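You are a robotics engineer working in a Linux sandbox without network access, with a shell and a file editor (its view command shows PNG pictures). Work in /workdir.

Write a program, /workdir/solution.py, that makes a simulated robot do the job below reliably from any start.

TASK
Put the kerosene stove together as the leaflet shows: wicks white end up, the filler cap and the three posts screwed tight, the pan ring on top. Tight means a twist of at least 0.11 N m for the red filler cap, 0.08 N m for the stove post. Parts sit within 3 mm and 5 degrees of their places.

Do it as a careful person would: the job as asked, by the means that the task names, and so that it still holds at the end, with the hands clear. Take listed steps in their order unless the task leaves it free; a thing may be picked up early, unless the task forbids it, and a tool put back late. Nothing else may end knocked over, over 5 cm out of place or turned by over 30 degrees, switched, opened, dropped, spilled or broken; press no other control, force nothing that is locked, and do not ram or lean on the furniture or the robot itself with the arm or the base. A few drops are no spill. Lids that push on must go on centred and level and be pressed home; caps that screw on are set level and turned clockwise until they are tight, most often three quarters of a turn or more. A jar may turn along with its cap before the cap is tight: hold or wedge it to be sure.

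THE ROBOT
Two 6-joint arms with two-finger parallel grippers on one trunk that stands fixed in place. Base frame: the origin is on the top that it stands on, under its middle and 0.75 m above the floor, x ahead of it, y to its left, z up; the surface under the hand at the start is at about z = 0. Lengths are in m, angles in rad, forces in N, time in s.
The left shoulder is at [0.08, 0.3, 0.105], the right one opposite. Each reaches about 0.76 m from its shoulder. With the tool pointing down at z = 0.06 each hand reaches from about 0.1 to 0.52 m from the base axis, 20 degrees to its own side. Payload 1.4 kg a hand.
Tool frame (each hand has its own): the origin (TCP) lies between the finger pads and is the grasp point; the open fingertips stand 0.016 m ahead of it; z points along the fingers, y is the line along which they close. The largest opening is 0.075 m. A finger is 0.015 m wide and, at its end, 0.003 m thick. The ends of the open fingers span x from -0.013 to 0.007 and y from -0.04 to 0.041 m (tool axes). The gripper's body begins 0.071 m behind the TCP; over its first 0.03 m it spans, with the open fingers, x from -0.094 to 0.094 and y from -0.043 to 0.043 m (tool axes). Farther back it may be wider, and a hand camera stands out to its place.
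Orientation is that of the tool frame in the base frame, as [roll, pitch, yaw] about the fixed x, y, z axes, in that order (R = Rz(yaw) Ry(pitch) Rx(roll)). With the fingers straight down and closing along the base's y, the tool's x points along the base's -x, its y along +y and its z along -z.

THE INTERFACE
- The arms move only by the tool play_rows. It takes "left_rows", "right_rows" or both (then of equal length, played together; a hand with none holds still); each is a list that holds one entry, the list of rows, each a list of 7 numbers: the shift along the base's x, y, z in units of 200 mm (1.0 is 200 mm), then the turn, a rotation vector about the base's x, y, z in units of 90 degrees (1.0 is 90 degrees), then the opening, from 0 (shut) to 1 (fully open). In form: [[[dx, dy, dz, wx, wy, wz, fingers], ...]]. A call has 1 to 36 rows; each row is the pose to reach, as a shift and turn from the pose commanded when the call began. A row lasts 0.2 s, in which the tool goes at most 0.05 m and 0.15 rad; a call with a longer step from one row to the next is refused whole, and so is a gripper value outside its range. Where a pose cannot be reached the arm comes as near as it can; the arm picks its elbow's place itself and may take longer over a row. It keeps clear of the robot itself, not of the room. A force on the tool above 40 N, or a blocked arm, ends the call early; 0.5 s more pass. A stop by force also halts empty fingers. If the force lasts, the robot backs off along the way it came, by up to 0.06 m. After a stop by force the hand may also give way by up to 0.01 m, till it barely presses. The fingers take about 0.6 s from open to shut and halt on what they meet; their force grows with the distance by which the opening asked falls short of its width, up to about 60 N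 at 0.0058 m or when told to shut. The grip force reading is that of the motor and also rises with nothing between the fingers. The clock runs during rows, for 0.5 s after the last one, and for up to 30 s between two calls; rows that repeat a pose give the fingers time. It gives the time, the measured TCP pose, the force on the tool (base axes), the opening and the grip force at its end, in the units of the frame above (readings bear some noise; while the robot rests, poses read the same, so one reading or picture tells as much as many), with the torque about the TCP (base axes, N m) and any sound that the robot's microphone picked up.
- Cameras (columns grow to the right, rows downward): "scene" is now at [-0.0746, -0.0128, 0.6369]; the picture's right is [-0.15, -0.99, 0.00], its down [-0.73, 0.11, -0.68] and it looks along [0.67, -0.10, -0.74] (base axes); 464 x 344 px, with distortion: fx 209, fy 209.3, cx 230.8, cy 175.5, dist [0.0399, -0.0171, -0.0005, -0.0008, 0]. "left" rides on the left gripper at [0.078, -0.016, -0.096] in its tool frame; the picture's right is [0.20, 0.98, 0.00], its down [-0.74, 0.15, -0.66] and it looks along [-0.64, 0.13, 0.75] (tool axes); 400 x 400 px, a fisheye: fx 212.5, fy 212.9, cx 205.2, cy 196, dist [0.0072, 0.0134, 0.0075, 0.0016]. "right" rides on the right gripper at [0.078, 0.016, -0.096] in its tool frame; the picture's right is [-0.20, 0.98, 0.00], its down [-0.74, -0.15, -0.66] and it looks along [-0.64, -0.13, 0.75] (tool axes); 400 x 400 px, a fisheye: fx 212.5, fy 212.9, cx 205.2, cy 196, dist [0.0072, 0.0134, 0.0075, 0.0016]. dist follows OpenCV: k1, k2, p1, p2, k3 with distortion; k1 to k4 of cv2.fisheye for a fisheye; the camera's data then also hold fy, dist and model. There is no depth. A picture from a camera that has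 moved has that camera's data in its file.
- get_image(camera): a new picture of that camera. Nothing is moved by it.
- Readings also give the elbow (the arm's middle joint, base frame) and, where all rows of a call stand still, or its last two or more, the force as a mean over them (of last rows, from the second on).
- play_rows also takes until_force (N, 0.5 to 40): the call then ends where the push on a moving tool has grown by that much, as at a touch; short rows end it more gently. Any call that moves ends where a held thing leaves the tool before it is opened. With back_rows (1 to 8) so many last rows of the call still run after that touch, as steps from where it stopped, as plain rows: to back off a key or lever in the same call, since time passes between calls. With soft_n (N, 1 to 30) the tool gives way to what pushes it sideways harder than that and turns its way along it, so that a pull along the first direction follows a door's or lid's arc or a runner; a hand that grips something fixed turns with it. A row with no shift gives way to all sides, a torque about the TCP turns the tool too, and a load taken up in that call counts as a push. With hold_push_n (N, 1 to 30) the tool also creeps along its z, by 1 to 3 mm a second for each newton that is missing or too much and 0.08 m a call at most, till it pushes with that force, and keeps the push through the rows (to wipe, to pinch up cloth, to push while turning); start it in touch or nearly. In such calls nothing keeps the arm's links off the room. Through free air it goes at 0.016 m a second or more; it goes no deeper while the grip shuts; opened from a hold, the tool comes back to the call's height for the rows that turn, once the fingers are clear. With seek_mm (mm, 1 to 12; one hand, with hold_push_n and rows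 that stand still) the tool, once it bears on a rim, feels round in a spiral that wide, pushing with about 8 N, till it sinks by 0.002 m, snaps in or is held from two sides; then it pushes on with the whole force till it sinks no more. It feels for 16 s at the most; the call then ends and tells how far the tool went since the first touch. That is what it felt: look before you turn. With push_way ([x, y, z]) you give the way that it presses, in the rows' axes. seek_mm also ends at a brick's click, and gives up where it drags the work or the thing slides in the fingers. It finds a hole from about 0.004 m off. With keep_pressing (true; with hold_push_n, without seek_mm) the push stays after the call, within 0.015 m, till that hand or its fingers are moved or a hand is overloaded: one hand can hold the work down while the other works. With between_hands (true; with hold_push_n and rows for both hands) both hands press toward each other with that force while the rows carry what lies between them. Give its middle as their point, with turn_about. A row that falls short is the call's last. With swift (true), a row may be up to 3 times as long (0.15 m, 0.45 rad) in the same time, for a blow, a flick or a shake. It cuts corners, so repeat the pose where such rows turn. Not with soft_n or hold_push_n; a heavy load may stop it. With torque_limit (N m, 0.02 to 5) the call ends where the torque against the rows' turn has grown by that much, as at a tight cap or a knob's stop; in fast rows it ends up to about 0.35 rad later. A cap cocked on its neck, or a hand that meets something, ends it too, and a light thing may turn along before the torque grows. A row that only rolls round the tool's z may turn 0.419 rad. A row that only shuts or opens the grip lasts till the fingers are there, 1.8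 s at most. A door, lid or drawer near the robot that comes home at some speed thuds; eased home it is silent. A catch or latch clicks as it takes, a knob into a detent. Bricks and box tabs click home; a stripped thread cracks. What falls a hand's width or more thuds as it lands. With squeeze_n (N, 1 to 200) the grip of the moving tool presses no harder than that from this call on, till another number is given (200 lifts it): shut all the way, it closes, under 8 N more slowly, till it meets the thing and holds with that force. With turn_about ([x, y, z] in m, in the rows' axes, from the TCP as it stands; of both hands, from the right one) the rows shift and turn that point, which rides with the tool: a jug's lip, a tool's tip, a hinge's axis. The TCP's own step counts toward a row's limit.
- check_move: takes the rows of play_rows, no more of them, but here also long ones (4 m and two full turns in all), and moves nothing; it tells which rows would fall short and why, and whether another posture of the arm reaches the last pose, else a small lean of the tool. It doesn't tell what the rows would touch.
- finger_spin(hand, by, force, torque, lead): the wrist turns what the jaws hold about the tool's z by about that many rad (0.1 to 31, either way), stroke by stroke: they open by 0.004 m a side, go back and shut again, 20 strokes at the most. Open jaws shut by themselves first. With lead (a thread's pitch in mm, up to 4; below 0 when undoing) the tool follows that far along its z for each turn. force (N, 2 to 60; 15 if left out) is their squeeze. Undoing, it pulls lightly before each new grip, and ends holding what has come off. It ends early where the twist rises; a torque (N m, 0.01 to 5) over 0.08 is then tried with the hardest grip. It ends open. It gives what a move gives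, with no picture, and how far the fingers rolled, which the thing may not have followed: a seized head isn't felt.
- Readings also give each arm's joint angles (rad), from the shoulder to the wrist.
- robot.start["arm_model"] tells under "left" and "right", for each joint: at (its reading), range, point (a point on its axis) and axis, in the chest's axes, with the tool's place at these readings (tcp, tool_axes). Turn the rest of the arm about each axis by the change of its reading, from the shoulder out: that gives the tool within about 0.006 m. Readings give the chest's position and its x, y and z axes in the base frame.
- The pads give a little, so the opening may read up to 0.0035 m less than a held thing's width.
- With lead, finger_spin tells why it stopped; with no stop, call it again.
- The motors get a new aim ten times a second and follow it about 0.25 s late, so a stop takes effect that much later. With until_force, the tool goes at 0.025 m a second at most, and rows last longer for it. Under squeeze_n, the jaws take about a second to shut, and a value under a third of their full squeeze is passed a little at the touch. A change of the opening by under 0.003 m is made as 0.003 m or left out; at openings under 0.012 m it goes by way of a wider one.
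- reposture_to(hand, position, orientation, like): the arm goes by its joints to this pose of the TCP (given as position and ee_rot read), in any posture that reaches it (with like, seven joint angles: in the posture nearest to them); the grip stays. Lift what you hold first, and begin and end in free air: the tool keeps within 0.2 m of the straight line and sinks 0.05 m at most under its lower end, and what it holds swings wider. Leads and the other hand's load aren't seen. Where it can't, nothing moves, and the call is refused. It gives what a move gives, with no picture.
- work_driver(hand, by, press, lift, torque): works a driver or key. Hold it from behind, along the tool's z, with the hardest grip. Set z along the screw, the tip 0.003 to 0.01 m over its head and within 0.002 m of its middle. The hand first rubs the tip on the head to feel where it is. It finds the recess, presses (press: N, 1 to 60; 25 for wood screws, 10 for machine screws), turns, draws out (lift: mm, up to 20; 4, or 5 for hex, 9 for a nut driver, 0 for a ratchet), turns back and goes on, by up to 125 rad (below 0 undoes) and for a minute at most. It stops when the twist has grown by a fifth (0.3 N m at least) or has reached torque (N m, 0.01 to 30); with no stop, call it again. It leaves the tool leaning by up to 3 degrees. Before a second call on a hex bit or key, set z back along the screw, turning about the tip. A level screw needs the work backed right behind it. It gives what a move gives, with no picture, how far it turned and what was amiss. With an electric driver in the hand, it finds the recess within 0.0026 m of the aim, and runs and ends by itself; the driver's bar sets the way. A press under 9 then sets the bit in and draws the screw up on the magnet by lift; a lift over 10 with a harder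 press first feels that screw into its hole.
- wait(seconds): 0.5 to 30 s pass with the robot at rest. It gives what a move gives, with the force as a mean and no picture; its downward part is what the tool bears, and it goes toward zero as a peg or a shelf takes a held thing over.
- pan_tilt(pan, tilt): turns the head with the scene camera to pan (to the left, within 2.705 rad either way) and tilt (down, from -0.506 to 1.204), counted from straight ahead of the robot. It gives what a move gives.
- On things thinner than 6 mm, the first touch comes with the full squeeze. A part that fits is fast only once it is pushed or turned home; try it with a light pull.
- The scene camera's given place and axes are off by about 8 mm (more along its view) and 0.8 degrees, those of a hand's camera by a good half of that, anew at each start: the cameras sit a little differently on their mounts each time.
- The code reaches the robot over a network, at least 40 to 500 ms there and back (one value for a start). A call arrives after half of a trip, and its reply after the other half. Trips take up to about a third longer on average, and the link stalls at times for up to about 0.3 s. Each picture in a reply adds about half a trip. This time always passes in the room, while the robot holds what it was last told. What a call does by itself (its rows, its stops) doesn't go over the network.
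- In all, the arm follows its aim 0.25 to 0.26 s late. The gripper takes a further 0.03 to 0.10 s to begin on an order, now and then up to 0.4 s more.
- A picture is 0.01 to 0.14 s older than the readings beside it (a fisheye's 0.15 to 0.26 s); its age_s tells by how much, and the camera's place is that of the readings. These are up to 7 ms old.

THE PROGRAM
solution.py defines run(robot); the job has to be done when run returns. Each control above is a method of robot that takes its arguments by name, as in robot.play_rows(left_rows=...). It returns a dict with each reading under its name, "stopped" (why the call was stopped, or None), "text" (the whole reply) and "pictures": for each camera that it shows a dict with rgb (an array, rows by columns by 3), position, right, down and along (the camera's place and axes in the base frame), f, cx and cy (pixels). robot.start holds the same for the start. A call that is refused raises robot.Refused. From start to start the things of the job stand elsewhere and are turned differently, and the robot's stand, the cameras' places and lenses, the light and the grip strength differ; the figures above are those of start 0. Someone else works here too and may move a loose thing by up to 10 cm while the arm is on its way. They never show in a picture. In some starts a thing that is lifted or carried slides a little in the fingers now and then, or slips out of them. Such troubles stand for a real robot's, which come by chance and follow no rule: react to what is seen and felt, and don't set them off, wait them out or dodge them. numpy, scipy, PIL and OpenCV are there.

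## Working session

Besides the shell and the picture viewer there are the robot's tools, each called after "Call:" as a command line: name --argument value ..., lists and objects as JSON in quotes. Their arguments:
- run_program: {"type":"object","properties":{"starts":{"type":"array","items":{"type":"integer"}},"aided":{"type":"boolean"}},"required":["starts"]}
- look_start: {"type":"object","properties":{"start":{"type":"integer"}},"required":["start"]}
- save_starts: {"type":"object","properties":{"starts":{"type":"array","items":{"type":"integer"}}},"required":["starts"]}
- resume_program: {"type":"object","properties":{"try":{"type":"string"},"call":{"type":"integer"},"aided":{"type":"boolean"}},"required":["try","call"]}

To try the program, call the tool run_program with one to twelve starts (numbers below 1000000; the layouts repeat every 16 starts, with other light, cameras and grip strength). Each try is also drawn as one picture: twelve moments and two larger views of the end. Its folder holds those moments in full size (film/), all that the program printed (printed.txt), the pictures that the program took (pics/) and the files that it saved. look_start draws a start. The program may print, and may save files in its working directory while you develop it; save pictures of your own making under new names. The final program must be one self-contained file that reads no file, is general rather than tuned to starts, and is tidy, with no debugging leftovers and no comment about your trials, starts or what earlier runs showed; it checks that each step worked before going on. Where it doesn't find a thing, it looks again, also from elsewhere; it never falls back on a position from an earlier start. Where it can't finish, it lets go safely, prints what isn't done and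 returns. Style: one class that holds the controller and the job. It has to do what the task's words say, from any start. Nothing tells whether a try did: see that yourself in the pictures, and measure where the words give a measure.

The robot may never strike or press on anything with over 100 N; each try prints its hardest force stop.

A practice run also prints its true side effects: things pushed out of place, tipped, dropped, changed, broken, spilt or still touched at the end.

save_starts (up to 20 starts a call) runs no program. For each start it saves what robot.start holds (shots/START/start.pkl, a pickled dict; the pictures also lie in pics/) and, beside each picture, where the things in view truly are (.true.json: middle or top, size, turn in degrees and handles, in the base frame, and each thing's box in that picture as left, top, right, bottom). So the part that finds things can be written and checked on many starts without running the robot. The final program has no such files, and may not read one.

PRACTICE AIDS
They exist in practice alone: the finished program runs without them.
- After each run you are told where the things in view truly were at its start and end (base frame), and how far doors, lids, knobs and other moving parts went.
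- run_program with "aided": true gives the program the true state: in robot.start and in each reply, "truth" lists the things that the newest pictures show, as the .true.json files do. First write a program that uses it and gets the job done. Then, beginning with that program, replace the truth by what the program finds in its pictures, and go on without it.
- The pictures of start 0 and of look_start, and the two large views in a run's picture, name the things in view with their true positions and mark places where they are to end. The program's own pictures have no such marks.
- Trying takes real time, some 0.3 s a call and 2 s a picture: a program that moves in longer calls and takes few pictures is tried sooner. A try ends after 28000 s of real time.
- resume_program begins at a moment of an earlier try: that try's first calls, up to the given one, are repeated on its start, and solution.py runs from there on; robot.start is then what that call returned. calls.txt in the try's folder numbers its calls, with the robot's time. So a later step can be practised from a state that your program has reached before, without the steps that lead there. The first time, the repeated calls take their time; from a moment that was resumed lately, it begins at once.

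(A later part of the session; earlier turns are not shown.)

```bash
cd /workdir; cut -c1-330 runs/008_start2/log.txt | sed -n '14,200p'
```

```text
[22] travel calls 1 cpu 0.0 ('right', array([-0.3,  0.6,  4.1,  0.4, -0.7,  0.3]), 't', 56.3)
[24] travel calls 1 cpu 0.0 ('right', array([-1.5,  0.1,  1.7,  0.1, -0.4,  0.2]), 't', 63.0)
[26] travel calls 1 cpu 0.0 ('right', array([ 2.6, -0.5, -5.6, -0.7,  0.8, -0.3]), 't', 67.8)
[28] travel calls 1 cpu 0.0 ('right', array([ 2.4, -0. ,  1.7,  0.1, -0.8,  0.2]), 't', 71.5)
[30] travel calls 1 cpu 0.0 ('right', array([-0.6,  1.5, -2.8, -0.1,  0.6, -0.1]), 't', 75.5)
[30] checkpoint learnt
[30] plan_grip calls 0 cpu 0.1 ('wick', 'score 2.02', 'pitch 20', array([-0.0056,  0.    ,  0.0525]), 'az', -29.0, -9.0)
[31] travel calls 1 cpu 0.0 ('left', array([ 1.1, -0.2,  1.1, -0.3, -0. ,  0.2]), 't', 79.7)
[32] locate calls 0 cpu 0.0 ('wick', True, 22, 26, array([0.2661, 0.1674, 0.0222]), None)
[33] glide calls 1 cpu 0.0 ('left', array([-1.4,  0.1, -2.2,  0.2,  0.6,  0.1]), array([ 0.,  1., -2., -4., -1., -1.]))
[35] settle calls 2 cpu 0.0 (1.17, array([ 0.1,  0.3, -3.5,  0.6,  0.6, -0.8]))
[36] set_fingers calls 1 cpu 0.0 ('left', 'gap', 0.0089, 26.6)
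[37] glide calls 1 cpu 0.0 ('left', array([-0.6,  0. , -4.9,  0.2,  0.5, -0. ]), array([ 0.,  1., -7.,  0., -1., -1.]))
[39] travel calls 2 cpu 0.0 ('right', array([ 2.8, -2.1, -1.4, -0.5, -0.5, -0.4]), 't', 98.9)
[40] travel calls 1 cpu 0.1 ('left', array([ 2.1, -1.6,  0.6, -0.2, -0. ,  0. ]), 't', 103.8)
[41] glide calls 1 cpu 0.0 ('left', array([ 0.2,  0.7, -4.6,  0.6,  0.6,  0.2]), array([ 1., -4., -0., -3., -0., -1.]))
[43] find_held calls 2 cpu 0.3 ('wick', 28, 45, [(523, 669), (326, 523)], 'in tank frame', array([ 32.3,   2.7, 110.7,   1.5,  -0.6,  -9.9]), 'sd', array([0.4, 0.2, 0.3, 0.7, 1.4, 1.7]), 'pinch', array([ 4.8, -0.5, 39.1]), 'cam', [array([ 1. ,  0.7, -0.2, -0.1,  0.3, -0. ]), array([ 3.1,  0.1, -0.4,  0.2, -0.1,  0.6])], None)
[44] glide calls 1 cpu 0.0 ('left', array([-1.7, -0.8, -1.2,  0.2,  0.1, -0.4]), array([ 1., -4., -0., -3., -0., -1.]))
[48] settle calls 4 cpu 0.0 (0.44, array([-0. , -0.1, -0.2,  0.7, -0.7, -0.3]))
[50] find_held calls 2 cpu 0.4 ('wick', 31, 46, [(517, 668), (332, 524)], 'in tank frame', array([ 36.2,   0.1, 105.8,   1. ,  -1.3, -10.3]), 'sd', array([0.4, 0.2, 0.4, 0.8, 1.1, 1.7]), 'pinch', array([ 5.5, -0.5, 37.1]), 'cam', [array([ 0.9,  0.8,  0.3, -0.2,  0.4, -0.1]), array([ 2.1, -0.1, -0.3,  0.1, -0.1,  0.3])], None)
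[62] settle calls 12 cpu 0.0 (0.74, array([-0.1, -0.2, -0.2,  1.1, -1.2, -0.2]))
[64] find_held calls 2 cpu 0.4 ('wick', 35, 45, [(525, 663), (334, 524)], 'in tank frame', array([ 36.6,   0. , 104.7,   1.4,  -2. , -10.2]), 'sd', array([0.4, 0.2, 0.3, 0.8, 1.1, 1.7]), 'pinch', array([ 5.8, -0.5, 36.2]), 'cam', [array([ 0.7,  0.8, -0.1, -0.1,  0.3, -0. ]), array([ 1.6, -0.3, -0.3,  0.1, -0.1,  0.2])], None)
[76] settle calls 12 cpu 0.0 (1.15, array([-0.4, -0.1,  0.4,  1.4, -2.1, -0.4]))
[78] find_held calls 2 cpu 0.4 ('wick', 35, 44, [(513, 663), (329, 519)], 'in tank frame', array([ 36.7,  -0.1, 104.6,   1.4,  -2.5, -10.4]), 'sd', array([0.4, 0.2, 0.3, 0.8, 1.1, 1.7]), 'pinch', array([ 5.7, -0.6, 36. ]), 'cam', [array([ 0.9,  0.8,  0.2, -0.1,  0.3,  0. ]), array([ 0.1, -0.1, -0.5,  0.2, -0.1, -0.2])], None)
[79] glide calls 1 cpu 0.0 ('left', array([-1.1, -1.6,  2.2, -0.3, -0.1, -0.3]), array([ 1., -4., -0., -3.,  1., -1.]))
[91] settle calls 12 cpu 0.0 (0.66, array([-0.1,  0. ,  0.9,  0.8, -0.7, -2. ]))
[91]    lined lag [-1. -0.  1. -1. -2.  1.] F [0.8, -1.2, 0.3] M [0.02, 0.03, 0.02] gap 0.0086 grip 39.9 part [ 36.4   0.  104.9   0.9  -0.7 -12. ] 
[92]    dipped lag [-0. 11. -2.  1. -1. -2.] F [-2.8, 4.0, -1.7] M [0.0, -0.01, -0.04] gap 0.0086 grip 39.4 part [ 36.4  -0.1  98.8   1.4  -0.  -11.9] 
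[93] glide calls 1 cpu 0.0 ('left', array([ 0.7,  0.1,  6.5,  0.1, -1. , -0.5]), array([ 1., -1.,  6., -7.,  1., -1.]))
[93]    down lag [ -4.   4.   9.  -6. -12.   8.] F [2.8, -3.1, 5.7] M [0.09, 0.04, -0.02] gap 0.0086 grip 40.6 part [ 37.9   0.1  76.5   0.2  -1.  -10.5] 
[95]    truth wick [{'centre': [0.357, -0.001, 0.114], 'yaw': -70.0, 'tilt': 3, 'foot_top_z': [0.084, 0.145]}]
[96] set_fingers calls 1 cpu 0.0 ('left', 'gap', 0.0197, 0.1)
[97] glide calls 1 cpu 0.0 ('left', array([ 0.3, -1. ,  0.8, -0.3, -0.2, -0. ]), array([ 1., -1.,  6., -6.,  1., -1.]))
[98]    truth wick [{'centre': [0.356, 0.0, 0.099], 'yaw': -71.0, 'tilt': 0, 'foot_top_z': [0.069, 0.129]}]
[98] plan_grip calls 0 cpu 0.1 ('wick', 'score 2.07', 'pitch 20', array([-0.0056,  0.    ,  0.0525]), 'az', -19.0, -59.0)
[99] travel calls 1 cpu 0.0 ('left', array([-0.7, -0.7,  0.4,  0.2, -0.2, -0.4]), 't', 171.0)
[100] locate calls 0 cpu 0.0 ('wick', True, 24, 28, array([0.2646, 0.2115, 0.0245]), None)
[101] glide calls 1 cpu 0.0 ('left', array([-2.1,  1.2, -3.2,  0.5,  0.8,  0.2]), array([-2.,  1.,  4., -7.,  1., -1.]))
[103] settle calls 2 cpu 0.0 (0.93, array([-0.1,  0.3, -2.9,  0.4,  0.3,  0.4]))
[104] set_fingers calls 1 cpu 0.0 ('left', 'gap', 0.0089, 30.6)
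[105] glide calls 1 cpu 0.0 ('left', array([ 0.4, -0.6, -4.3,  0. ,  0.3, -0.1]), array([-2.,  1., -1., -2.,  1., -1.]))
[106] travel calls 1 cpu 0.1 ('right', array([ 1.3,  0.4,  4.7,  1.1, -0.1,  0. ]), 't', 187.7)
[107] travel calls 1 cpu 0.1 ('left', array([ 3.6,  2.4, -0.6,  0.3, -0.4,  0.4]), 't', 195.6)
[108] glide calls 1 cpu 0.0 ('left', array([ 1.8,  1.6, -3.2,  0.5,  0.6,  0.1]), array([-2.,  1.,  0., -0., -2.,  1.]))
[110] find_held calls 2 cpu 0.3 ('wick', 29, 46, [(516, 634), (389, 560)], 'in tank frame', array([ 20. , -26. , 110.6,   0. ,   1.6, -59.8]), 'sd', array([0.3, 0.4, 0.4, 1.1, 1. , 1.7]), 'pinch', array([ 2.9, -2.1, 42. ]), 'cam', [array([ 1.1,  0.2, -0.6,  0.1,  0. ,  0.1]), array([ 0.8,  0.5,  0.1,  0.1, -0. , -0.2])], None)
[111] glide calls 1 cpu 0.0 ('left', array([ 1.7,  2.4, -4.7,  0.7,  0.7,  0.3]), array([-2.,  1.,  1., -4., -2.,  1.]))
[123] settle calls 12 cpu 0.0 (0.67, array([ 0.2, -0. ,  0. , -0.8,  1.1,  1.6]))
[125] find_held calls 2 cpu 0.3 ('wick', 34, 47, [(505, 605), (404, 563)], 'in tank frame', array([ 17.6, -33.2, 106.3,  -2.6,  -1.5, -58.6]), 'sd', array([0.3, 0.3, 0.3, 0.9, 1. , 1.7]), 'pinch', array([ 4.1,  0. , 39.6]), 'cam', [array([-0.7, -0.4, -0.3, -0. , -0. , -0.2]), array([ 0.5,  1.2, -0.6,  0.2, -0.2, -0.4])], None)
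[126] glide calls 1 cpu 0.0 ('left', array([ 1.6,  1.9, -1. ,  0.1, -0. ,  0.2]), array([-2.,  2., -2., -2., -2.,  1.]))
[138] settle calls 12 cpu 0.0 (0.84, array([ 0.5, -0.2, -0.9, -0.8,  0.8,  1.7]))
[140] find_held calls 2 cpu 0.3 ('wick', 27, 40, [(514, 607), (371, 552)], 'in tank frame', array([ 19.1, -31.7,  98.9,  -0.5,  -0.2, -58.4]), 'sd', array([0.4, 0.4, 1. , 0.9, 1. , 1.7]), 'pinch', array([ 4.5,  0.9, 43.8]), 'cam', [array([-0.5, -0.5, -0.1,  0.1,  0. , -0.1]), array([ 0.6,  0.6, -0.1,  0.2, -0.1, -0.2])], None)
[141] glide calls 1 cpu 0.0 ('left', array([ 1. , -0.4,  0.1, -0.1, -0.2,  0. ]), array([-2.,  2., -1., -2., -2.,  1.]))
[142] settle calls 1 cpu 0.0 (0.34, array([ 0.3,  0.1,  0. , -0. ,  0.1,  0.6]))
[144] find_held calls 2 cpu 0.3 ('wick', 34, 48, [(519, 615), (383, 561)], 'in tank frame', array([ 21.2, -31.7, 105.9,   0.1,  -1.7, -59.3]), 'sd', array([0.3, 0.3, 0.3, 0.8, 0.9, 1.7]), 'pinch', array([ 4.4,  0.1, 41.8]), 'cam', [array([ 0.2, -0.4, -0.3,  0.1,  0.1,  0. ]), array([ 0.9,  0.2, -0.2,  0.3, -0.1, -0.1])], None)
[156] settle calls 12 cpu 0.0 (0.74, array([-0.2,  0.4, -0.3, -0.8, -0.6,  2.5]))
[156]    lined lag [ 0.  0. -0.  0.  0. -1.] F [-0.9, 0.7, -1.8] M [-0.04, -0.02, -0.01] gap 0.0086 grip 30.7 part [ 18.8 -31.3 103.7  -0.4  -1.  -57.5] 
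[157]    dipped lag [ 1.  7. -1.  0.  1. -0.] F [-2.1, 2.5, -1.2] M [0.01, -0.02, 0.02] gap 0.0086 grip 30.1 part [ 19.  -31.2  96.2  -0.1   0.1 -57.5] 
[158] glide calls 1 cpu 0.0 ('left', array([ 0.6, -0.1,  0.6,  0.2,  0.2, -0. ]), array([-2.,  2.,  5., -7., -2.,  1.]))
[158]    down lag [ 1. -8. 10. -7.  1.  1.] F [3.1, -2.8, 3.7] M [0.03, 0.03, 0.03] gap 0.0086 grip 30.8 part [ 19.4 -31.5  70.6   0.1   0.3 -60. ] 
[160]    truth wick [{'centre': [0.356, 0.0, 0.099], 'yaw': -71.0, 'tilt': 0, 'foot_top_z': [0.069, 0.129]}, {'centre': [0.339, -0.032, 0.11], 'yaw': -131.0, 'tilt': 4, 'foot_top_z': [0.08, 0.141]}]
[161] set_fingers calls 1 cpu 0.0 ('left', 'gap', 0.0197, 0.1)
[162] glide calls 1 cpu 0.0 ('left', array([ 0.4, -0.5, -0.9,  0. ,  0.2,  0.1]), array([-2., -0.,  8., -8., -2.,  1.]))
[163]    truth wick [{'centre': [0.356, 0.0, 0.099], 'yaw': -71.0, 'tilt': 0, 'foot_top_z': [0.069, 0.129]}, {'centre': [0.338, -0.031, 0.099], 'yaw': -136.0, 'tilt': 0, 'foot_top_z': [0.069, 0.129]}]
[163] plan_grip calls 0 cpu 0.1 ('wick', 'score 1.81', 'pitch 20', array([-0.0056,  0.    ,  0.0525]), 'az', -9.0, -99.0)
[164] travel calls 1 cpu 0.0 ('left', array([-0.4, -0.9, -0.2, -0.3, -0.1,  0.1]), 't', 262.3)
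[165] locate calls 0 cpu 0.0 ('wick', True, 23, 29, array([0.2631, 0.2546, 0.0251]), None)
[166] glide calls 1 cpu 0.0 ('left', array([-0.4, -0.7, -3.6, -0.1,  0.6,  0.1]), array([-3.,  1.,  4., -4., -2., -0.]))
[167] settle calls 1 cpu 0.0 (1.02, array([ 0.1, -0.9,  0.3, -0. , -0.7, -0.9]))
[168] set_fingers calls 1 cpu 0.0 ('left', 'gap', 0.0089, 29.4)
[169] glide calls 1 cpu 0.0 ('left', array([-0.8, -0.2, -4.9,  0.1,  0.7, -0.1]), array([-3.,  1., -2., -1., -2., -0.]))
[170] travel calls 1 cpu 0.0 ('right', array([-2.6, -0.6, -5.2, -0.4,  0.6,  0.3]), 't', 274.8)
[172] travel calls 2 cpu 0.1 ('left', array([ 1.3,  1.3, -1. , -0.1,  0. ,  0.3]), 't', 283.6)
[173] glide calls 1 cpu 0.0 ('left', array([ 0.4,  0.9, -1.7,  0.3,  0.5,  0.2]), array([-1.,  2., -5.,  2., -1.,  0.]))
[175] find_held calls 2 cpu 0.3 ('wick', 36, 47, [(504, 597), (422, 591)], 'in tank frame', array([ 18.5,  35.3, 113.1,  -3. ,  -0.5, -99.8]), 'sd', array([0.2, 0.3, 0.2, 0.7, 0.7, 1.7]), 'pinch', array([ 3.1, -1. , 42.9]), 'cam', [array([ 0.2,  0.4, -1. , -0.1, -0.1,  0. ]), array([ 0.7, -1.1, -1.8, -0.1, -0.6,  0.1])], None)
[176] glide calls 1 cpu 0.0 ('left', array([ 0.3,  1.3, -0.5,  0.4,  0.1,  0.2]), array([-1.,  2., -5., -0., -3.,  0.]))
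[178] settle calls 2 cpu 0.0 (0.27, array([ 0.1,  0.2, -0.4, -0.1,  0.3, -0.7]))
[180] find_held calls 2 cpu 0.3 ('wick', 30, 48, [(486, 597), (398, 585)], 'in tank frame', array([  18.2,   34.3,  103.6,   -0.5,    1.3, -100.6]), 'sd', array([0.2, 0.4, 0.4, 1.1, 0.7, 1.7]), 'pinch', array([ 3.8, -1.3, 43. ]), 'cam', [array([ 0.2,  0.4, -0.9, -0.1, -0. ,  0. ]), array([ 0.7, -0.7, -1.6, -0.2, -0.5, -0. ])], N
[192] settle calls 12 cpu 0.0 (0.63, array([-0.2, -0.1, -0.2,  0.1,  1.2, -1.6]))
[194] find_held calls 2 cpu 0.3 ('wick', 37, 46, [(507, 595), (414, 583)], 'in tank frame', array([  17.6,   31. ,  104.4,   -1.7,   -0.2, -101.7]), 'sd', array([0.2, 0.3, 0.3, 0.8, 0.8, 1.7]), 'pinch', array([ 2.7, -0.9, 42.3]), 'cam', [array([ 0. , -0.3, -0.8, -0.1, -0.1, -0.1]), array([ 0.6, -1. , -1.5, -0.2, -0.5,  0. ])], N
[200] settle calls 6 cpu 0.0 (0.47, array([ 0. ,  0.1,  0.4, -0.5,  0.9, -0.1]))
[202] find_held calls 2 cpu 0.3 ('wick', 37, 48, [(503, 600), (410, 583)], 'in tank frame', array([  18.4,   34.8,  103.8,    0.9,    1.6, -100. ]), 'sd', array([0.2, 0.3, 0.3, 0.7, 0.6, 1.7]), 'pinch', array([ 2.8, -0.6, 43. ]), 'cam', [array([-0.5,  0.1, -0.8, -0.2, -0.1,  0.1]), array([ 0.5, -0.9, -1.8, -0.2, -0.6,  0. ])], N
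[214] settle calls 12 cpu 0.0 (0.58, array([-0.3, -0.1,  0.2,  1.1,  0.4, -0.8]))
[214]    lined lag [-1. -1. -0. -0.  0.  0.] F [-0.8, 1.8, -1.1] M [0.0, -0.02, -0.02] gap 0.0089 grip 29.5 part [  18.    32.9  104.2    0.5    1.2 -100.8] 
[215]    dipped lag [-1. -0. -1.  1. -0. -1.] F [-3.4, 2.0, -2.3] M [-0.02, 0.0, -0.01] gap 0.0089 grip 29.5 part [  18.    32.6   93.9    0.2    3.  -100.8] 
[216] glide calls 1 cpu 0.0 ('left', array([ 0.7, -0.4, -0. ,  0.5,  0. , -0.4]), array([-1., -2.,  1., -5., -3.,  0.]))
[216]    down lag [-2. -6.  8. -7. -5.  6.] F [2.5, -1.9, 3.5] M [0.07, -0.02, -0.01] gap 0.0089 grip 29.5 part [  18.9   33.    70.     0.3    0.4 -100.4] 
[218]    truth wick [{'centre': [0.356, 0.0, 0.099], 'yaw': -71.0, 'tilt': 0, 'foot_top_z': [0.069, 0.129]}, {'centre': [0.338, -0.031, 0.099], 'yaw': -136.0, 'tilt': 0, 'foot_top_z': [0.069, 0.129]}, {'centre': [0.338, 0.032, 0.108], 'yaw': -178.0, 'tilt': 2, 'foot_top_z': [0.078, 0.139]}]
[219] set_fingers calls 1 cpu 0.0 ('left', 'gap', 0.0197, 0.0)
[220] glide calls 1 cpu 0.0 ('left', array([-0.8,  0.2,  0.3, -0.2, -0.2,  0. ]), array([-1., -2., -4., -2., -3.,  0.]))
[221]    truth wick [{'centre': [0.356, 0.0, 0.099], 'yaw': -71.0, 'tilt': 0, 'foot_top_z': [0.069, 0.129]}, {'centre': [0.338, -0.031, 0.099], 'yaw': -136.0, 'tilt': 0, 'foot_top_z': [0.069, 0.129]}, {'centre': [0.338, 0.032, 0.099], 'yaw': -178.0, 'tilt': 0, 'foot_top_z': [0.069, 0.129]}]
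[221] plan_grip calls 0 cpu 0.1 ('wick', 'score 1.91', 'pitch 20', array([-0.0056,  0.    ,  0.0525]), 'az', 1.0, -99.0)
[223] travel calls 2 cpu 0.0 ('left', array([ 0.3,  0. ,  2. ,  0.1, -0.7, -0.2]), 't', 344.2)
[224] locate calls 0 cpu 0.0 ('wick', True, 24, 28, array([0.2654, 0.2964, 0.0239]), None)
[225] glide calls 1 cpu 0.0 ('left', array([ 0.3, -0. , -1.2,  0.1,  0.4, -0.1]), array([-1.,  2., -3., -1., -3.,  1.]))
[225] settle calls 0 cpu 0.0 (0.47, array([ 0.2, -0. , -1.2,  0.1,  0.4, -0.1]))
[226] set_fingers calls 1 cpu 0.0 ('left', 'gap', 0.0089, 29.1)
[227] glide calls 1 cpu 0.0 ('left', array([-0.2, -0.2, -3.2, -0.1,  0.3,  0. ]), array([-1.,  2., -7.,  2., -3.,  1.]))
[228] travel calls 1 cpu 0.0 ('right', array([ 0.5, -1.1, -1. , -0.6, -0.3,  0. ]), 't', 355.1)
[230] travel calls 2 cpu 0.1 ('left', array([ 1.4,  0. ,  0.7, -0.2,  0.1,  0.1]), 't', 366.3)
[231] glide calls 1 cpu 0.0 ('left', array([ 1.3, -0.3, -4.5,  0.5,  0.6,  0.1]), array([ 1.,  1., -2.,  1., -1.,  2.]))
[233] find_held calls 2 cpu 0.3 ('wick', 33, 53, [(547, 650), (368, 478)], 'in tank frame', array([-18.2, -27.6, 103.3,  -1.3,   1.2, -99.8]), 'sd', array([0.2, 0.5, 0.5, 1.2, 0.5, 1.7]), 'pinch', array([ 4.7, -1.3, 49. ]), 'cam', [array([ 0.3,  0.3, -0.5, -0. , -0.2,  0.1]), array([-0.1, -0.6, -0.8, -0.3, -0.3,  0.2])], None)
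[234] glide calls 1 cpu 0.0 ('left', array([ 0.5,  1. , -4.6,  0.9,  0.7,  0.3]), array([ 1.,  1., -2.,  1., -1.,  2.]))
[239] settle calls 5 cpu 0.0 (0.29, array([-0. ,  0.1, -0.6,  0.1,  0.3, -0.7]))
[241] find_held calls 2 cpu 0.3 ('wick', 31, 52, [(556, 648), (365, 483)], 'in tank frame', array([ -20.9,  -32.9,  104.8,   -2.1,   -1.3, -100.7]), 'sd', array([0.3, 0.4, 0.4, 0.8, 0.6, 1.7]), 'pinch', array([ 5. , -0.9, 47.4]), 'cam', [array([-0.1, -0.1, -0.5, -0. , -0.2,  0. ]), array([-0. , -0.9, -0.4, -0.3, -0.2,  0.2])], N
[253] settle calls 12 cpu 0.0 (0.85, array([-0.1, -0.1,  0.8, -1.7,  0.6,  0.9]))
[255] find_held calls 2 cpu 0.4 ('wick', 31, 52, [(562, 650), (370, 485)], 'in tank frame', array([-20. , -32. , 104.6,  -2.5,  -3. , -99. ]), 'sd', array([0.3, 0.5, 0.5, 1.2, 0.7, 1.7]), 'pinch', array([ 6.1, -0.5, 47.4]), 'cam', [array([-0.3, -0. , -0.1,  0.1, -0.3,  0.1]), array([-0.1, -0.6, -0.4, -0.3, -0.2,  0.1])], None)
[256] glide calls 1 cpu 0.0 ('left', array([-0.2,  1. , -0.1,  0.2, -0.2,  0.4]), array([ 1.,  2., -4.,  2., -1.,  2.]))
[257] settle calls 1 cpu 0.0 (0.45, array([-0.2,  0.4,  0.2, -0.1, -0.1, -0.6]))
[259] find_held calls 2 cpu 0.3 ('wick', 38, 54, [(575, 659), (358, 479)], 'in tank frame', array([ -18.2,  -30.2,  100.8,    4.9,    0.9, -100.5]), 'sd', array([0.2, 0.4, 0.4, 1. , 0.5, 1.7]), 'pinch', array([ 4.2, -0.8, 51.3]), 'cam', [array([ 0.2,  0. , -0.5, -0. , -0.2,  0.1]), array([-0.2, -0.6,  0. , -0.3, -0.1,  0.1])], N
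[260] glide calls 1 cpu 0.0 ('left', array([-1.6, -0.8, -5.1,  0.8,  0.6, -0.3]), array([ 1.,  2., -4.,  2., -1.,  2.]))
[272] settle calls 12 cpu 0.0 (0.61, array([-0.1, -0.1, -0.8,  0.4, -0.8, -1.9]))
[272]    lined lag [ 1. -0. -0.  0.  1.  0.] F [-1.6, 0.9, -1.7] M [0.0, -0.04, -0.03] gap 0.0089 grip 29.4 part [ -20.4  -31.7  103.2    1.    -0.2 -101.9] 
[273]    dipped lag [ 0.  6. -2.  1.  0.  1.] F [0.3, -0.8, 0.9] M [-0.01, -0.01, -0.01] gap 0.0089 grip 29.4 part [ -20.1  -31.7   95.     1.1    1.1 -102. ] 
[274] glide calls 1 cpu 0.0 ('left', array([-1.5,  1.5, 18.1, -1.2, -1.7, -0.2]), array([ 1., 15.,  5., -7., -1.,  2.]))
[274]    down lag [ -5.  20.  14. -13. -10.   1.] F [0.2, 0.2, 7.7] M [0.14, 0.01, 0.0] gap 0.0089 grip 29.0 part [ -20.   -31.3   88.2    0.6   -2.3 -100.2] 
[276]    truth wick [{'centre': [0.356, 0.0, 0.099], 'yaw': -71.0, 'tilt': 0, 'foot_top_z': [0.069, 0.129]}, {'centre': [0.338, -0.031, 0.099], 'yaw': -136.0, 'tilt': 0, 'foot_top_z': [0.069, 0.129]}, {'centre': [0.338, 0.032, 0.099], 'yaw': -178.0, 'tilt': 0, 'foot_top_z': [0.069, 0.129]}, {'centre': [0.298, -0.03, 0.139], 'yaw
[277] set_fingers calls 1 cpu 0.0 ('left', 'gap', 0.0197, 0.1)
[278] glide calls 1 cpu 0.0 ('left', array([ 0.5, -1.1, -7. ,  0.6,  0.5, -0. ]), array([ 1., 12., -2., -2., -1.,  2.]))
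[279]    truth wick [{'centre': [0.356, 0.0, 0.099], 'yaw': -71.0, 'tilt': 0, 'foot_top_z': [0.069, 0.129]}, {'centre': [0.338, -0.031, 0.099], 'yaw': -136.0, 'tilt': 0, 'foot_top_z': [0.069, 0.129]}, {'centre': [0.338, 0.032, 0.099], 'yaw': -178.0, 'tilt': 0, 'foot_top_z': [0.069, 0.129]}, {'centre': [0.302, -0.031, 0.099], 'ya
[279] plan_grip calls 0 cpu 0.1 ('wick', 'score 2.08', 'pitch 20', array([-0.0056,  0.    ,  0.0525]), 'az', 11.0, -49.0)
[281] travel calls 2 cpu 0.0 ('left', array([ 0.3, -0.6, -0.2, -0. ,  0.5, -0.1]), 't', 431.6)
[282] locate calls 0 cpu 0.0 ('wick', True, 23, 28, array([0.2642, 0.3395, 0.0251]), None)
[283] glide calls 1 cpu 0.0 ('left', array([-1.4,  0. , -3.3, -0.1,  1. ,  0.3]), array([-1.,  8., -1., -5., -2.,  1.]))
[285] settle calls 2 cpu 0.0 (0.79, array([-0.5, -0.6, -0.4,  0.2,  0. , -0.2]))
[286] set_fingers calls 1 cpu 0.0 ('left', 'gap', 0.0086, 39.4)
[287] glide calls 1 cpu 0.0 ('left', array([ 1. ,  0.3, -4.1, -0.3,  0.9,  0.1]), array([-1.,  8., -3., -2., -2.,  1.]))
[288] travel calls 1 cpu 0.0 ('right', array([ 0.1,  0.4,  4.8,  0.5, -0.5,  0.1]), 't', 446.1)
[289] travel calls 1 cpu 0.1 ('left', array([-0.2,  2.9, -7.3,  1.1,  0.9,  0.3]), 't', 453.2)
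[290] glide calls 1 cpu 0.0 ('left', array([ 0.7,  0.3, -3.5,  0.5,  0.3,  0. ]), array([ 1.,  5., -3., -3., -2.,  1.]))
[292] find_held calls 2 cpu 0.3 ('wick', 37, 50, [(495, 593), (357, 526)], 'in tank frame', array([-20. ,  31.7, 109.4,  -0.9,   0.6, -49.9]), 'sd', array([0.3, 0.3, 0.3, 0.8, 1. , 1.7]), 'pinch', array([ 2.8, -1.2, 43.8]), 'cam', [array([ 0.3,  0.4, -0.9, -0.1,  0.1,  0.1]), array([-0.3,  0.9, -0.5,  0.1, -0.3, -0. ])], None)
[293] glide calls 1 cpu 0.0 ('left', array([ 0.9, -0.2, -1.4,  0.1,  0.3,  0.1]), array([ 1.,  5., -3., -3., -2.,  1.]))
[300] settle calls 7 cpu 0.0 (0.5, array([ 0.4, -0.3, -0.2, -0.1,  0.3,  0.8]))
[302] find_held calls 2 cpu 0.4 ('wick', 31, 46, [(483, 593), (350, 524)], 'in tank frame', array([-16.3,  28.1, 106.4,  -1.3,  -1.1, -49.2]), 'sd', array([0.3, 0.2, 0.3, 0.6, 1.1, 1.7]), 'pinch', array([ 2.6, -2.4, 41.1]), 'cam', [array([ 0.5,  0.5, -0.4, -0. ,  0.1,  0. ]), array([ 0.1,  0.8, -0.8,  0.1, -0.3, -0. ])], None)
[314] settle calls 12 cpu 0.0 (1.07, array([ 0.8, -0.2, -1. , -1.3,  0.3,  1.6]))
[316] find_held calls 2 cpu 0.3 ('wick', 22, 42, [(472, 585), (344, 515)], 'in tank frame', array([-13.8,  31.2,  97.7,  -1.5,  -1. , -48.4]), 'sd', array([0.4, 0.4, 3. , 0.9, 1.1, 1.7]), 'pinch', array([ 2.8, -6.9, 46.3]), 'cam', [array([-0. ,  0.2, -0.1,  0.1,  0.1, -0. ]), array([-0.1,  1.2, -1. ,  0.1, -0.3, -0.1])], None)
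[317] glide calls 1 cpu 0.0 ('left', array([ 1.3,  0.6, -3.5,  0. ,  0.1,  0. ]), array([ 1.,  5., -8.,  2., -2.,  1.]))
[327] settle calls 10 cpu 0.0 (0.49, array([-0.1,  0.3, -0.5, -0.6,  0.2,  1.6]))
[329] find_held calls 2 cpu 0.3 ('wick', 32, 53, [(480, 595), (359, 525)], 'in tank frame', array([-15.3,  31.7, 105.6,   0.4,   0.4, -48.6]), 'sd', array([0.3, 0.3, 0.4, 0.7, 0.9, 1.7]), 'pinch', array([  2. , -10.4,  44.3]), 'cam', [array([ 0.4,  0.3, -0.2, -0. ,  0.1, -0.1]), array([-0.1,  1.1, -1. ,  0.2, -0.3, -0.2])], None
[341] settle calls 12 cpu 0.0 (0.71, array([ 0.3,  0.1,  0.7, -0.2,  1.1,  2. ]))
[341]    lined lag [ 0.  0.  0. -0. -1. -2.] F [-1.7, 1.4, -2.5] M [-0.03, 0.02, 0.01] gap 0.0086 grip 39.6 part [-18.   28.9 104.7  -0.6   1.  -48. ] 
[342]    dipped lag [-1.  5.  2. -1.  1.  1.] F [-1.8, 2.4, -1.3] M [0.0, 0.01, -0.02] gap 0.0086 grip 39.1 part [-18.   28.3  96.7  -0.    2.3 -48.1] 
[343] glide calls 1 cpu 0.0 ('left', array([-0.6,  0.4, 25.4, -2.6, -1.5,  0.1]), array([  1.,  21.,   8., -11.,  -2.,   1.]))
[343]    down lag [  4.  27.  26. -20.   9.  -1.] F [-1.8, 4.0, 10.1] M [0.12, 0.11, -0.04] gap 0.0086 grip 39.6 part [-17.6  26.9  95.5  -1.8  -2.5 -49.9] 
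[345]    truth wick [{'centre': [0.356, 0.0, 0.099], 'yaw': -71.0, 'tilt': 0, 'foot_top_z': [0.069, 0.129]}, {'centre': [0.338, -0.031, 0.099], 'yaw': -136.0, 'tilt': 0, 'foot_top_z': [0.069, 0.129]}, {'centre': [0.338, 0.032, 0.099], 'yaw': -178.0, 'tilt': 0, 'foot_top_z': [0.069, 0.129]}, {'centre': [0.302, -0.031, 0.099], 'ya
[346]   !! play_rows {'left hand out of reach, approached as far as the arm can': "row 1 (row 1: the arm can't take that pose from this posture; short by 0.0 m and 0.052 rad)"}
[346] set_fingers calls 1 cpu 0.0 ('left', 'gap', 0.0197, 0.0)
[347] glide calls 1 cpu 0.0 ('left', array([  2. ,  -2.2, -10.3,  -1.4,  -1.1,   0.1]), array([ 1., 34., -8.,  5., -2.,  1.]))
[348]    truth wick [{'centre': [0.356, 0.0, 0.099], 'yaw': -71.0, 'tilt': 0, 'foot_top_z': [0.069, 0.129]}, {'centre': [0.338, -0.031, 0.099], 'yaw': -136.0, 'tilt': 0, 'foot_top_z': [0.069, 0.129]}, {'centre': [0.338, 0.032, 0.099], 'yaw': -178.0, 'tilt': 0, 'foot_top_z': [0.069, 0.129]}, {'centre': [0.302, -0.031, 0.099], 'ya
```

View /workdir/runs/008_start2/film.png

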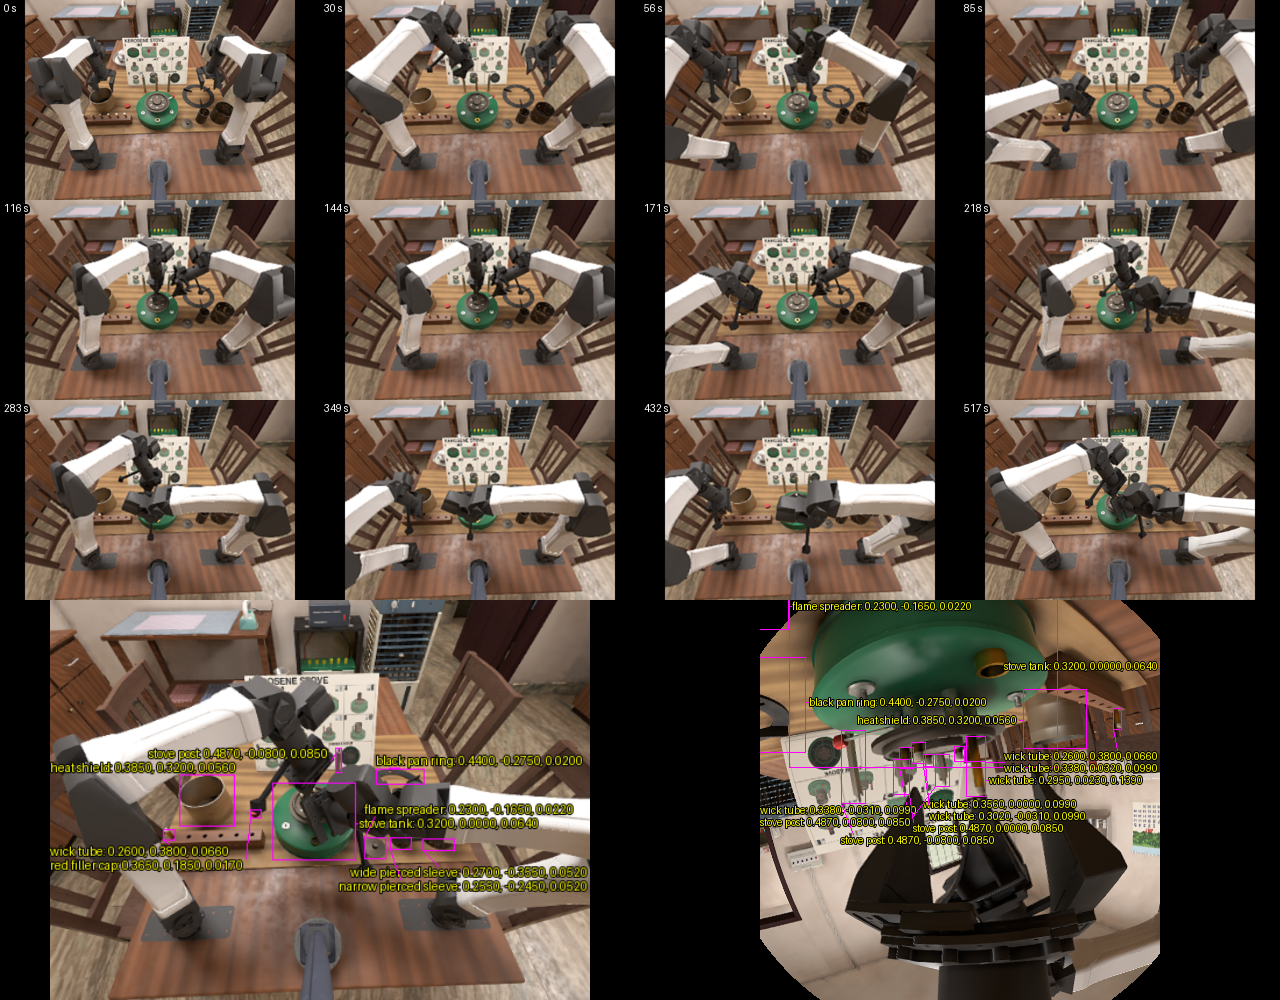

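```bash
cd /workdir && cat > dev/lg.sh <<'E'
#!/bin/sh
# lg.sh RUN [from line] [width]: a compact log
sed -n "${2:-1},\$p" runs/$1/log.txt | sed -E "s/array//g; s/ cpu [0-9.]+//; s/[][(),']//g; s/ +/ /g; s/ None//; s/centre: //g; s/foot_top_z: /ft /g; s/calls /c/" | cut -c1-${3:-200}
E
chmod +x dev/lg.sh; dev/lg.sh 008_start3 20 | grep -v -E "^ |^Trace" | head -40; echo; dev/lg.sh 008_start5 20 230 | grep -v -E "set_fingers|truth tank"
```

```text
30 plan_grip c0 narrow score 2.60 pitch 35 -0.007 0. 0.0768 az 10.0 50.0
31 travel c1 right -0.4 2.1 1.3 0.3 -0.4 -0. t 90.8
32 locate c0 narrow True 127 187 0.257 -0.244 -0.0016
33 !! play_rows {right hand out of reach approached as far as the arm can: "row 7 row 7: the arm would meet the robots body; short by 0.006 m and 0.0 rad"}
33 glide c1 right -0.3 1.2 4.1 0.2 0.4 -0.2 -6. 1. 7. -11. -1. -2.
35 settle c2 0.76 -0.4 0.1 0.9 -0.3 1.2 -0.6
36 set_fingers c1 right gap 0.0551 26.7
37 glide c1 right -1.9 -0.5 -7. -0.4 1.6 0.1 -6. 1. 2. -11. -1. -2.
38 travel c1 left 0.5 1.5 0.2 0.4 -0.1 0.4 t 109.1
39 travel c1 right 2.6 -1.2 -5.1 -0.8 0.3 -0.4 t 114.6
40 glide c1 right 1.8 -1.4 -4.4 -1. 0.5 -0.4 -4. -9. 3. -15. -1. -2.
42 find_held c2 narrow 159 222 536 605 403 596 in tank frame 6.1 -1.5 115.9 -1.2 0.8 49.6 sd 0.2 0.2 0.1 0.2 0.2 1.7 pinch -5. 2.9 72.2 cam 0.9 -1. 0. 0. -0. -0.1 1.4 2.5 -0.4 -0.1 -0.3 -0.3
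43 glide c1 right 1.5 -1.9 -1.8 -0.9 0.1 0. -4. -13. 6. -19. -1. -2.
46 settle c3 0.83 0.5 -0.6 0.3 0. 0.3 -0.8
48 find_held c2 narrow 122 218 497 602 370 571 in tank frame 3.2 3.3 112.6 0.1 -0.2 49.1 sd 0.2 0.2 0.1 0.2 0.2 1.7 pinch -9.1 2. 73. cam 0.2 -0.6 0.3 0. 0. -0. 1.5 2.6 -0.4 -0.1 -0.2 -0.5
50 settle c2 0.81 0.7 -0.3 0.4 0.3 0.2 -1.4
52 find_held c2 narrow 150 220 504 587 412 589 in tank frame -6.4 -4.2 115.2 0.8 0.9 48.6 sd 0.2 0.2 0.1 0.2 0.1 1.7 pinch -2.3 0.2 71.2 cam -0.5 0.1 0.3 -0. -0. 0.1 -1.6 0.5 -0.9 -0.1 -0.3 0.5
53 glide c1 right -0.9 -1.6 -1.7 -0.5 0.3 0.2 -4. -13. 6. -19. -1. -2.
56 settle c3 0.46 -0.3 -0.3 0.7 0.1 0.1 -0.4
58 find_held c2 narrow 140 220 514 603 384 569 in tank frame 4.5 2.2 112.5 -0.6 -0.3 49.7 sd 0.2 0.2 0.1 0.2 0.2 1.7 pinch -7.2 1.2 72.4 cam -0.2 -0.1 0.3 -0. 0. 0. 1.6 2.4 -0.6 -0.1 -0.2 -0.4
59 glide c1 right -0.4 0.3 -0.1 -0. -0. 0. -4. -13. 6. -19. -1. -2.
59 settle c0 0.47 -0.4 0.3 -0.1 -0. -0. 0. 
59 lined lag -2. -0. -0. -0. -1. -1. F 0.0 0.6 -1.1 M -0.01 0.0 0.0 gap 0.0551 grip 25.7 part -0.4 0.3 112.9 -0. 0. 50. 
60 dipped lag -2. 10. 2. -1. -3. -2. F -1.7 -1.7 -1.9 M 0.01 0.02 -0.03 gap 0.0551 grip 26.1 part -0.2 0.9 106.8 -0.5 0.9 50. 
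61 glide c1 right 0. 1.4 9.1 0.8 -0.8 0. -4. -13. 14. -22. -1. -2.
61 down lag -3. 9. 11. -4. -2. -2. F 0.6 1.1 2.7 M -0.06 0.01 0.03 gap 0.0551 grip 25.9 part 1.1 2.5 106.4 0.4 -1.1 50. 
63 truth narrow {0.314 -0.005 0.16 yaw: 40.0 tilt: 2 ft 0.117 0.204}
64 set_fingers c1 right gap 0.0662 0.1
65 glide c1 right 0.6 -0. -1.6 0.3 -0.1 0.1 -4. -10. 7. -16. -1. -2.
66 truth narrow {0.309 -0.008 0.156 yaw: 39.0 tilt: 10 ft 0.109 0.203}
66 plan_grip c0 wide score 2.30 pitch 45 -0.0078 0.0483 0.0795 az -0.0 60.0
67 travel c1 right -0.7 -3.4 0.4 -0.2 -0.4 -0.7 t 161.9
68 locate c0 wide True 130 269 0.2643 -0.3556 -0.0012
69 !! play_rows {right hand out of reach approached as far as the arm can: "row 3 row 3: the arm would meet the robots body; short by 0.01 m and 0.017 rad"}
69 glide c1 right 4.9 -2.9 47.5 -0.3 -0.8 -0.7 1. -20. 21. -31. -1. -2.
69 Traceback most recent call last:
Refused: row 1 steps farther than a row can; nothing moved


30 plan_grip c0 cap score 1.81 pitch 12 -0.0046 0. 0.0182 az -60.0 0.0
31 travel c1 left 0.1 1. -1. 0.3 0.3 -0.2 t 81.9
32 locate c0 cap True 42 51 0.3678 0.1817 -0.0021
33 glide c1 left -2.1 3.4 3.2 0.4 0.7 0.2 0. -0. 4. -11. -1. -1.
45 settle c12 2.08 -0.6 1.7 3.1 -0.3 0.5 0.3
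47 glide c1 left -0.8 0.2 -4.6 0.1 0.4 -0.1 0. -3. -0. -7. -1. -1.
49 travel c2 right 3.4 -1.3 -0.5 -0.3 -1.1 0.1 t 111.9
50 travel c1 left -1. -2.2 -0.6 -0.9 0.3 0.1 t 119.4
51 glide c1 left 0.8 -1.7 1.6 -0.5 -0.2 -0.1 1. -3. -3. -1. -1. -2.
53 find_held c2 cap 34 44 265 326 349 491 in tank frame -98.3 1.2 87.8 -1.1 -0.6 0.1 sd 0.3 0.3 0.3 1.1 0.7 1.7 pinch 1.6 -0.9 11.9 cam 1.2 1.6 -0.2 -0. 0.3 0.1 -1.7 -0.6 1.7 -0. 0.1 -0.2
54 glide c1 left -0.1 -1. 1.9 -0.4 -0.2 0. 1. -3. -3. -1. -1. -2.
59 settle c5 0.58 0.2 -0.1 -1.3 0.2 0.4 -2.1
61 find_held c2 cap 36 44 226 269 327 474 in tank frame -97.3 -0.1 74.7 0.5 0.4 -2.2 sd 0.4 0.4 0.3 1.1 0.7 1.7 pinch 2. -0.8 12. cam 0.9 1.7 0.9 -0.1 0.6 -0.1 -2.3 -0.5 1.7 -0. 0.1 -0.3
61 lined lag -0. -1. 0. -0. -1. -1. F -1.5 1.2 -1.4 M 0.0 -0.02 0.02 gap 0.0291 grip 25.9 part -97.3 -0.1 74.7 0.5 0.4 -2.2 
62 dipped lag -1. 8. -1. 2. -1. -0. F -0.8 -0.1 0.0 M -0.13 -0.06 -0.01 gap 0.0291 grip 25.8 part -97.2 -0. 67.1 1.6 0.9 -2.2 
63 glide c1 left 0.2 -0.4 2.3 0.2 0. -0.5 1. -3. 2. -6. -1. -2.
63 down lag -1. -4. 8. -7. -0. 8. F 0.6 -1.7 2.1 M 0.16 0.0 -0.06 gap 0.0291 grip 25.4 part -96.8 -0.4 67.3 0.2 0. -0.5 
65 truth cap {0.223 0.0 0.083 yaw: 63.0 tilt: 0 ft 0.075 0.091}
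65 checkpoint capon
67 travel c2 right -2. 1.5 -2.5 0.6 0.8 -0.1 t 145.4
68 turned 0 lag 2. -10. 13. -13. 2. -0. F -0.2 -1.0 1.3 M 0.18 -0.04 0.0 gap 0.0288 grip 25.6 part -97.1 -0.5 67.3 0.3 0.6 -30.4 
69 truth cap {0.223 0.0 0.083 yaw: 34.0 tilt: 0 ft 0.075 0.091}
72 gripped lag -6. 13. -13. 13. 7. 0. F -2.3 2.3 0.5 M -0.04 -0.03 -0.02 gap 0.0291 grip 15.1 part -99.6 -1.8 64.7 -0.9 0.2 29.7 
73 turned 1 lag 0. -7. 9. -9. 0. -2. F 1.0 -2.2 1.2 M 0.05 0.02 -0.01 gap 0.0291 grip 14.8 part -100. 1.3 64.7 -0.4 0.9 -30.2 
74 truth cap {0.223 0.0 0.083 yaw: -25.0 tilt: 0 ft 0.075 0.091}
77 gripped lag -4. 11. -11. 12. 11. -0. F -0.7 0.8 -0.6 M 0.01 0.0 -0.02 gap 0.0295 grip 14.6 part -99.9 -1.9 64.8 -0.8 0.4 29.7 
78 turned 2 lag 1. -9. 12. -13. 1. 1. F 0.4 -1.4 1.8 M 0.08 0.01 -0.01 gap 0.0295 grip 14.7 part -100.2 1.8 65. -0.2 1.3 -30.3 
79 truth cap {0.223 0.0 0.083 yaw: -85.0 tilt: 0 ft 0.075 0.091}
82 gripped lag -5. 8. -3. 4. 7. -1. F -0.7 1.4 0.1 M -0.06 0.03 0.04 gap 0.0291 grip 13.6 part -99.6 -1.4 65.8 -0.5 0.3 29.9 
83 turned 3 lag 0. -7. 9. -10. 2. 0. F 1.9 -3.9 3.0 M 0.21 0.03 -0.02 gap 0.0291 grip 13.9 part -100.1 1.5 65.9 -0.1 1. -30.2 
84 truth cap {0.223 0.001 0.082 yaw: -144.0 tilt: 0 ft 0.074 0.09}
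87 gripped lag -5. 13. -12. 11. 7. 1. F -1.1 0.6 -0.1 M 0.0 -0.05 -0.04 gap 0.0291 grip 11.3 part -99.5 -1.4 65.1 -0.8 0.2 29.6 
88 turned 4 lag 0. -7. 9. -13. -0. -1. F 1.5 -2.8 1.3 M 0.09 -0.03 0.01 gap 0.0291 grip 11.5 part -99.8 2.3 65.2 -0.2 1. -30.2 
89 truth cap {0.223 0.001 0.082 yaw: 157.0 tilt: 0 ft 0.074 0.09}
92 gripped lag -5. 11. -9. 8. 5. -1. F -0.3 1.2 0.2 M 0.14 0.12 0.0 gap 0.0295 grip 14.2 part -99.5 -1.2 65.4 -0.7 0.1 29.7 
93 turned 5 lag 1. -10. 11. -13. 1. 0. F -0.1 -2.9 2.8 M 0.02 0.08 -0.03 gap 0.0295 grip 13.3 part -99.7 1.9 65.1 -0.1 1. -30.3 
94 truth cap {0.223 0.001 0.082 yaw: 97.0 tilt: 0 ft 0.074 0.09}
97 gripped lag -4. 11. -9. 8. 6. 2. F -1.2 1.0 0.1 M -0.03 -0.02 0.02 gap 0.0291 grip 13.8 part -99.4 -0.8 65.2 -0.6 0.2 29.6 
98 turned 6 lag -0. -10. 13. -17. 2. -2. F 1.3 -2.1 1.8 M 0.11 -0.04 -0.01 gap 0.0291 grip 13.3 part -100. 2.1 65.3 0.1 1.2 -30.2 
99 truth cap {0.223 0.001 0.081 yaw: 38.0 tilt: 0 ft 0.073 0.089}
102 gripped lag -5. 10. -11. 9. 4. -2. F -2.1 1.5 -0.4 M 0.07 0.01 0.03 gap 0.0291 grip 13.0 part -99.3 -0.7 64.6 -0.5 0.1 29.8 
103 turned 7 lag -1. -4. 5. -8. 1. -1. F 0.9 -2.4 1.8 M 0.07 0.06 0.02 gap 0.0291 grip 13.1 part -100. 2. 64.4 -0.2 0.8 -30.1 
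104 truth cap {0.223 0.001 0.081 yaw: -21.0 tilt: 0 ft 0.073 0.089}
107 gripped lag -4. 10. -5. 5. 3. 3. F -1.8 0.3 0.4 M 0.05 0.03 0.0 gap 0.0295 grip 12.8 part -99. -0.5 65.8 -0.4 0.1 29.4 
108 turned 8 lag 1. -8. 9. -13. 1. -3. F 0.2 -0.9 1.1 M 0.04 0.03 0.01 gap 0.0295 grip 12.9 part -99.2 2.2 65.7 -0. 0.9 -30.3 
109 truth cap {0.223 0.001 0.081 yaw: -80.0 tilt: 0 ft 0.073 0.089}
112 gripped lag -5. 10. -7. 4. 3. 2. F -2.8 3.1 -0.2 M -0.13 -0.02 0.01 gap 0.0288 grip 15.5 part -99.2 -0.4 65.3 -0.4 0.1 29.6 
113 turned 9 lag 1. -7. 9. -14. 2. -1. F 0.9 -1.4 1.2 M 0.13 -0.05 0.02 gap 0.0288 grip 15.6 part -99.4 2.5 65.6 -0. 0.9 -30.2 
114 truth cap {0.223 0.001 0.08 yaw: -139.0 tilt: 0 ft 0.072 0.088}
117 gripped lag -5. 10. -6. 3. 3. 4. F -1.2 2.0 0.0 M 0.01 0.03 0.01 gap 0.0295 grip 14.7 part -99.2 -0.5 65.5 -0.4 0.1 29.3 
119 glide c1 left -1.1 0.1 -0.9 0. 0. -0.2 1. -3. -0. -5. 8. -1.
```

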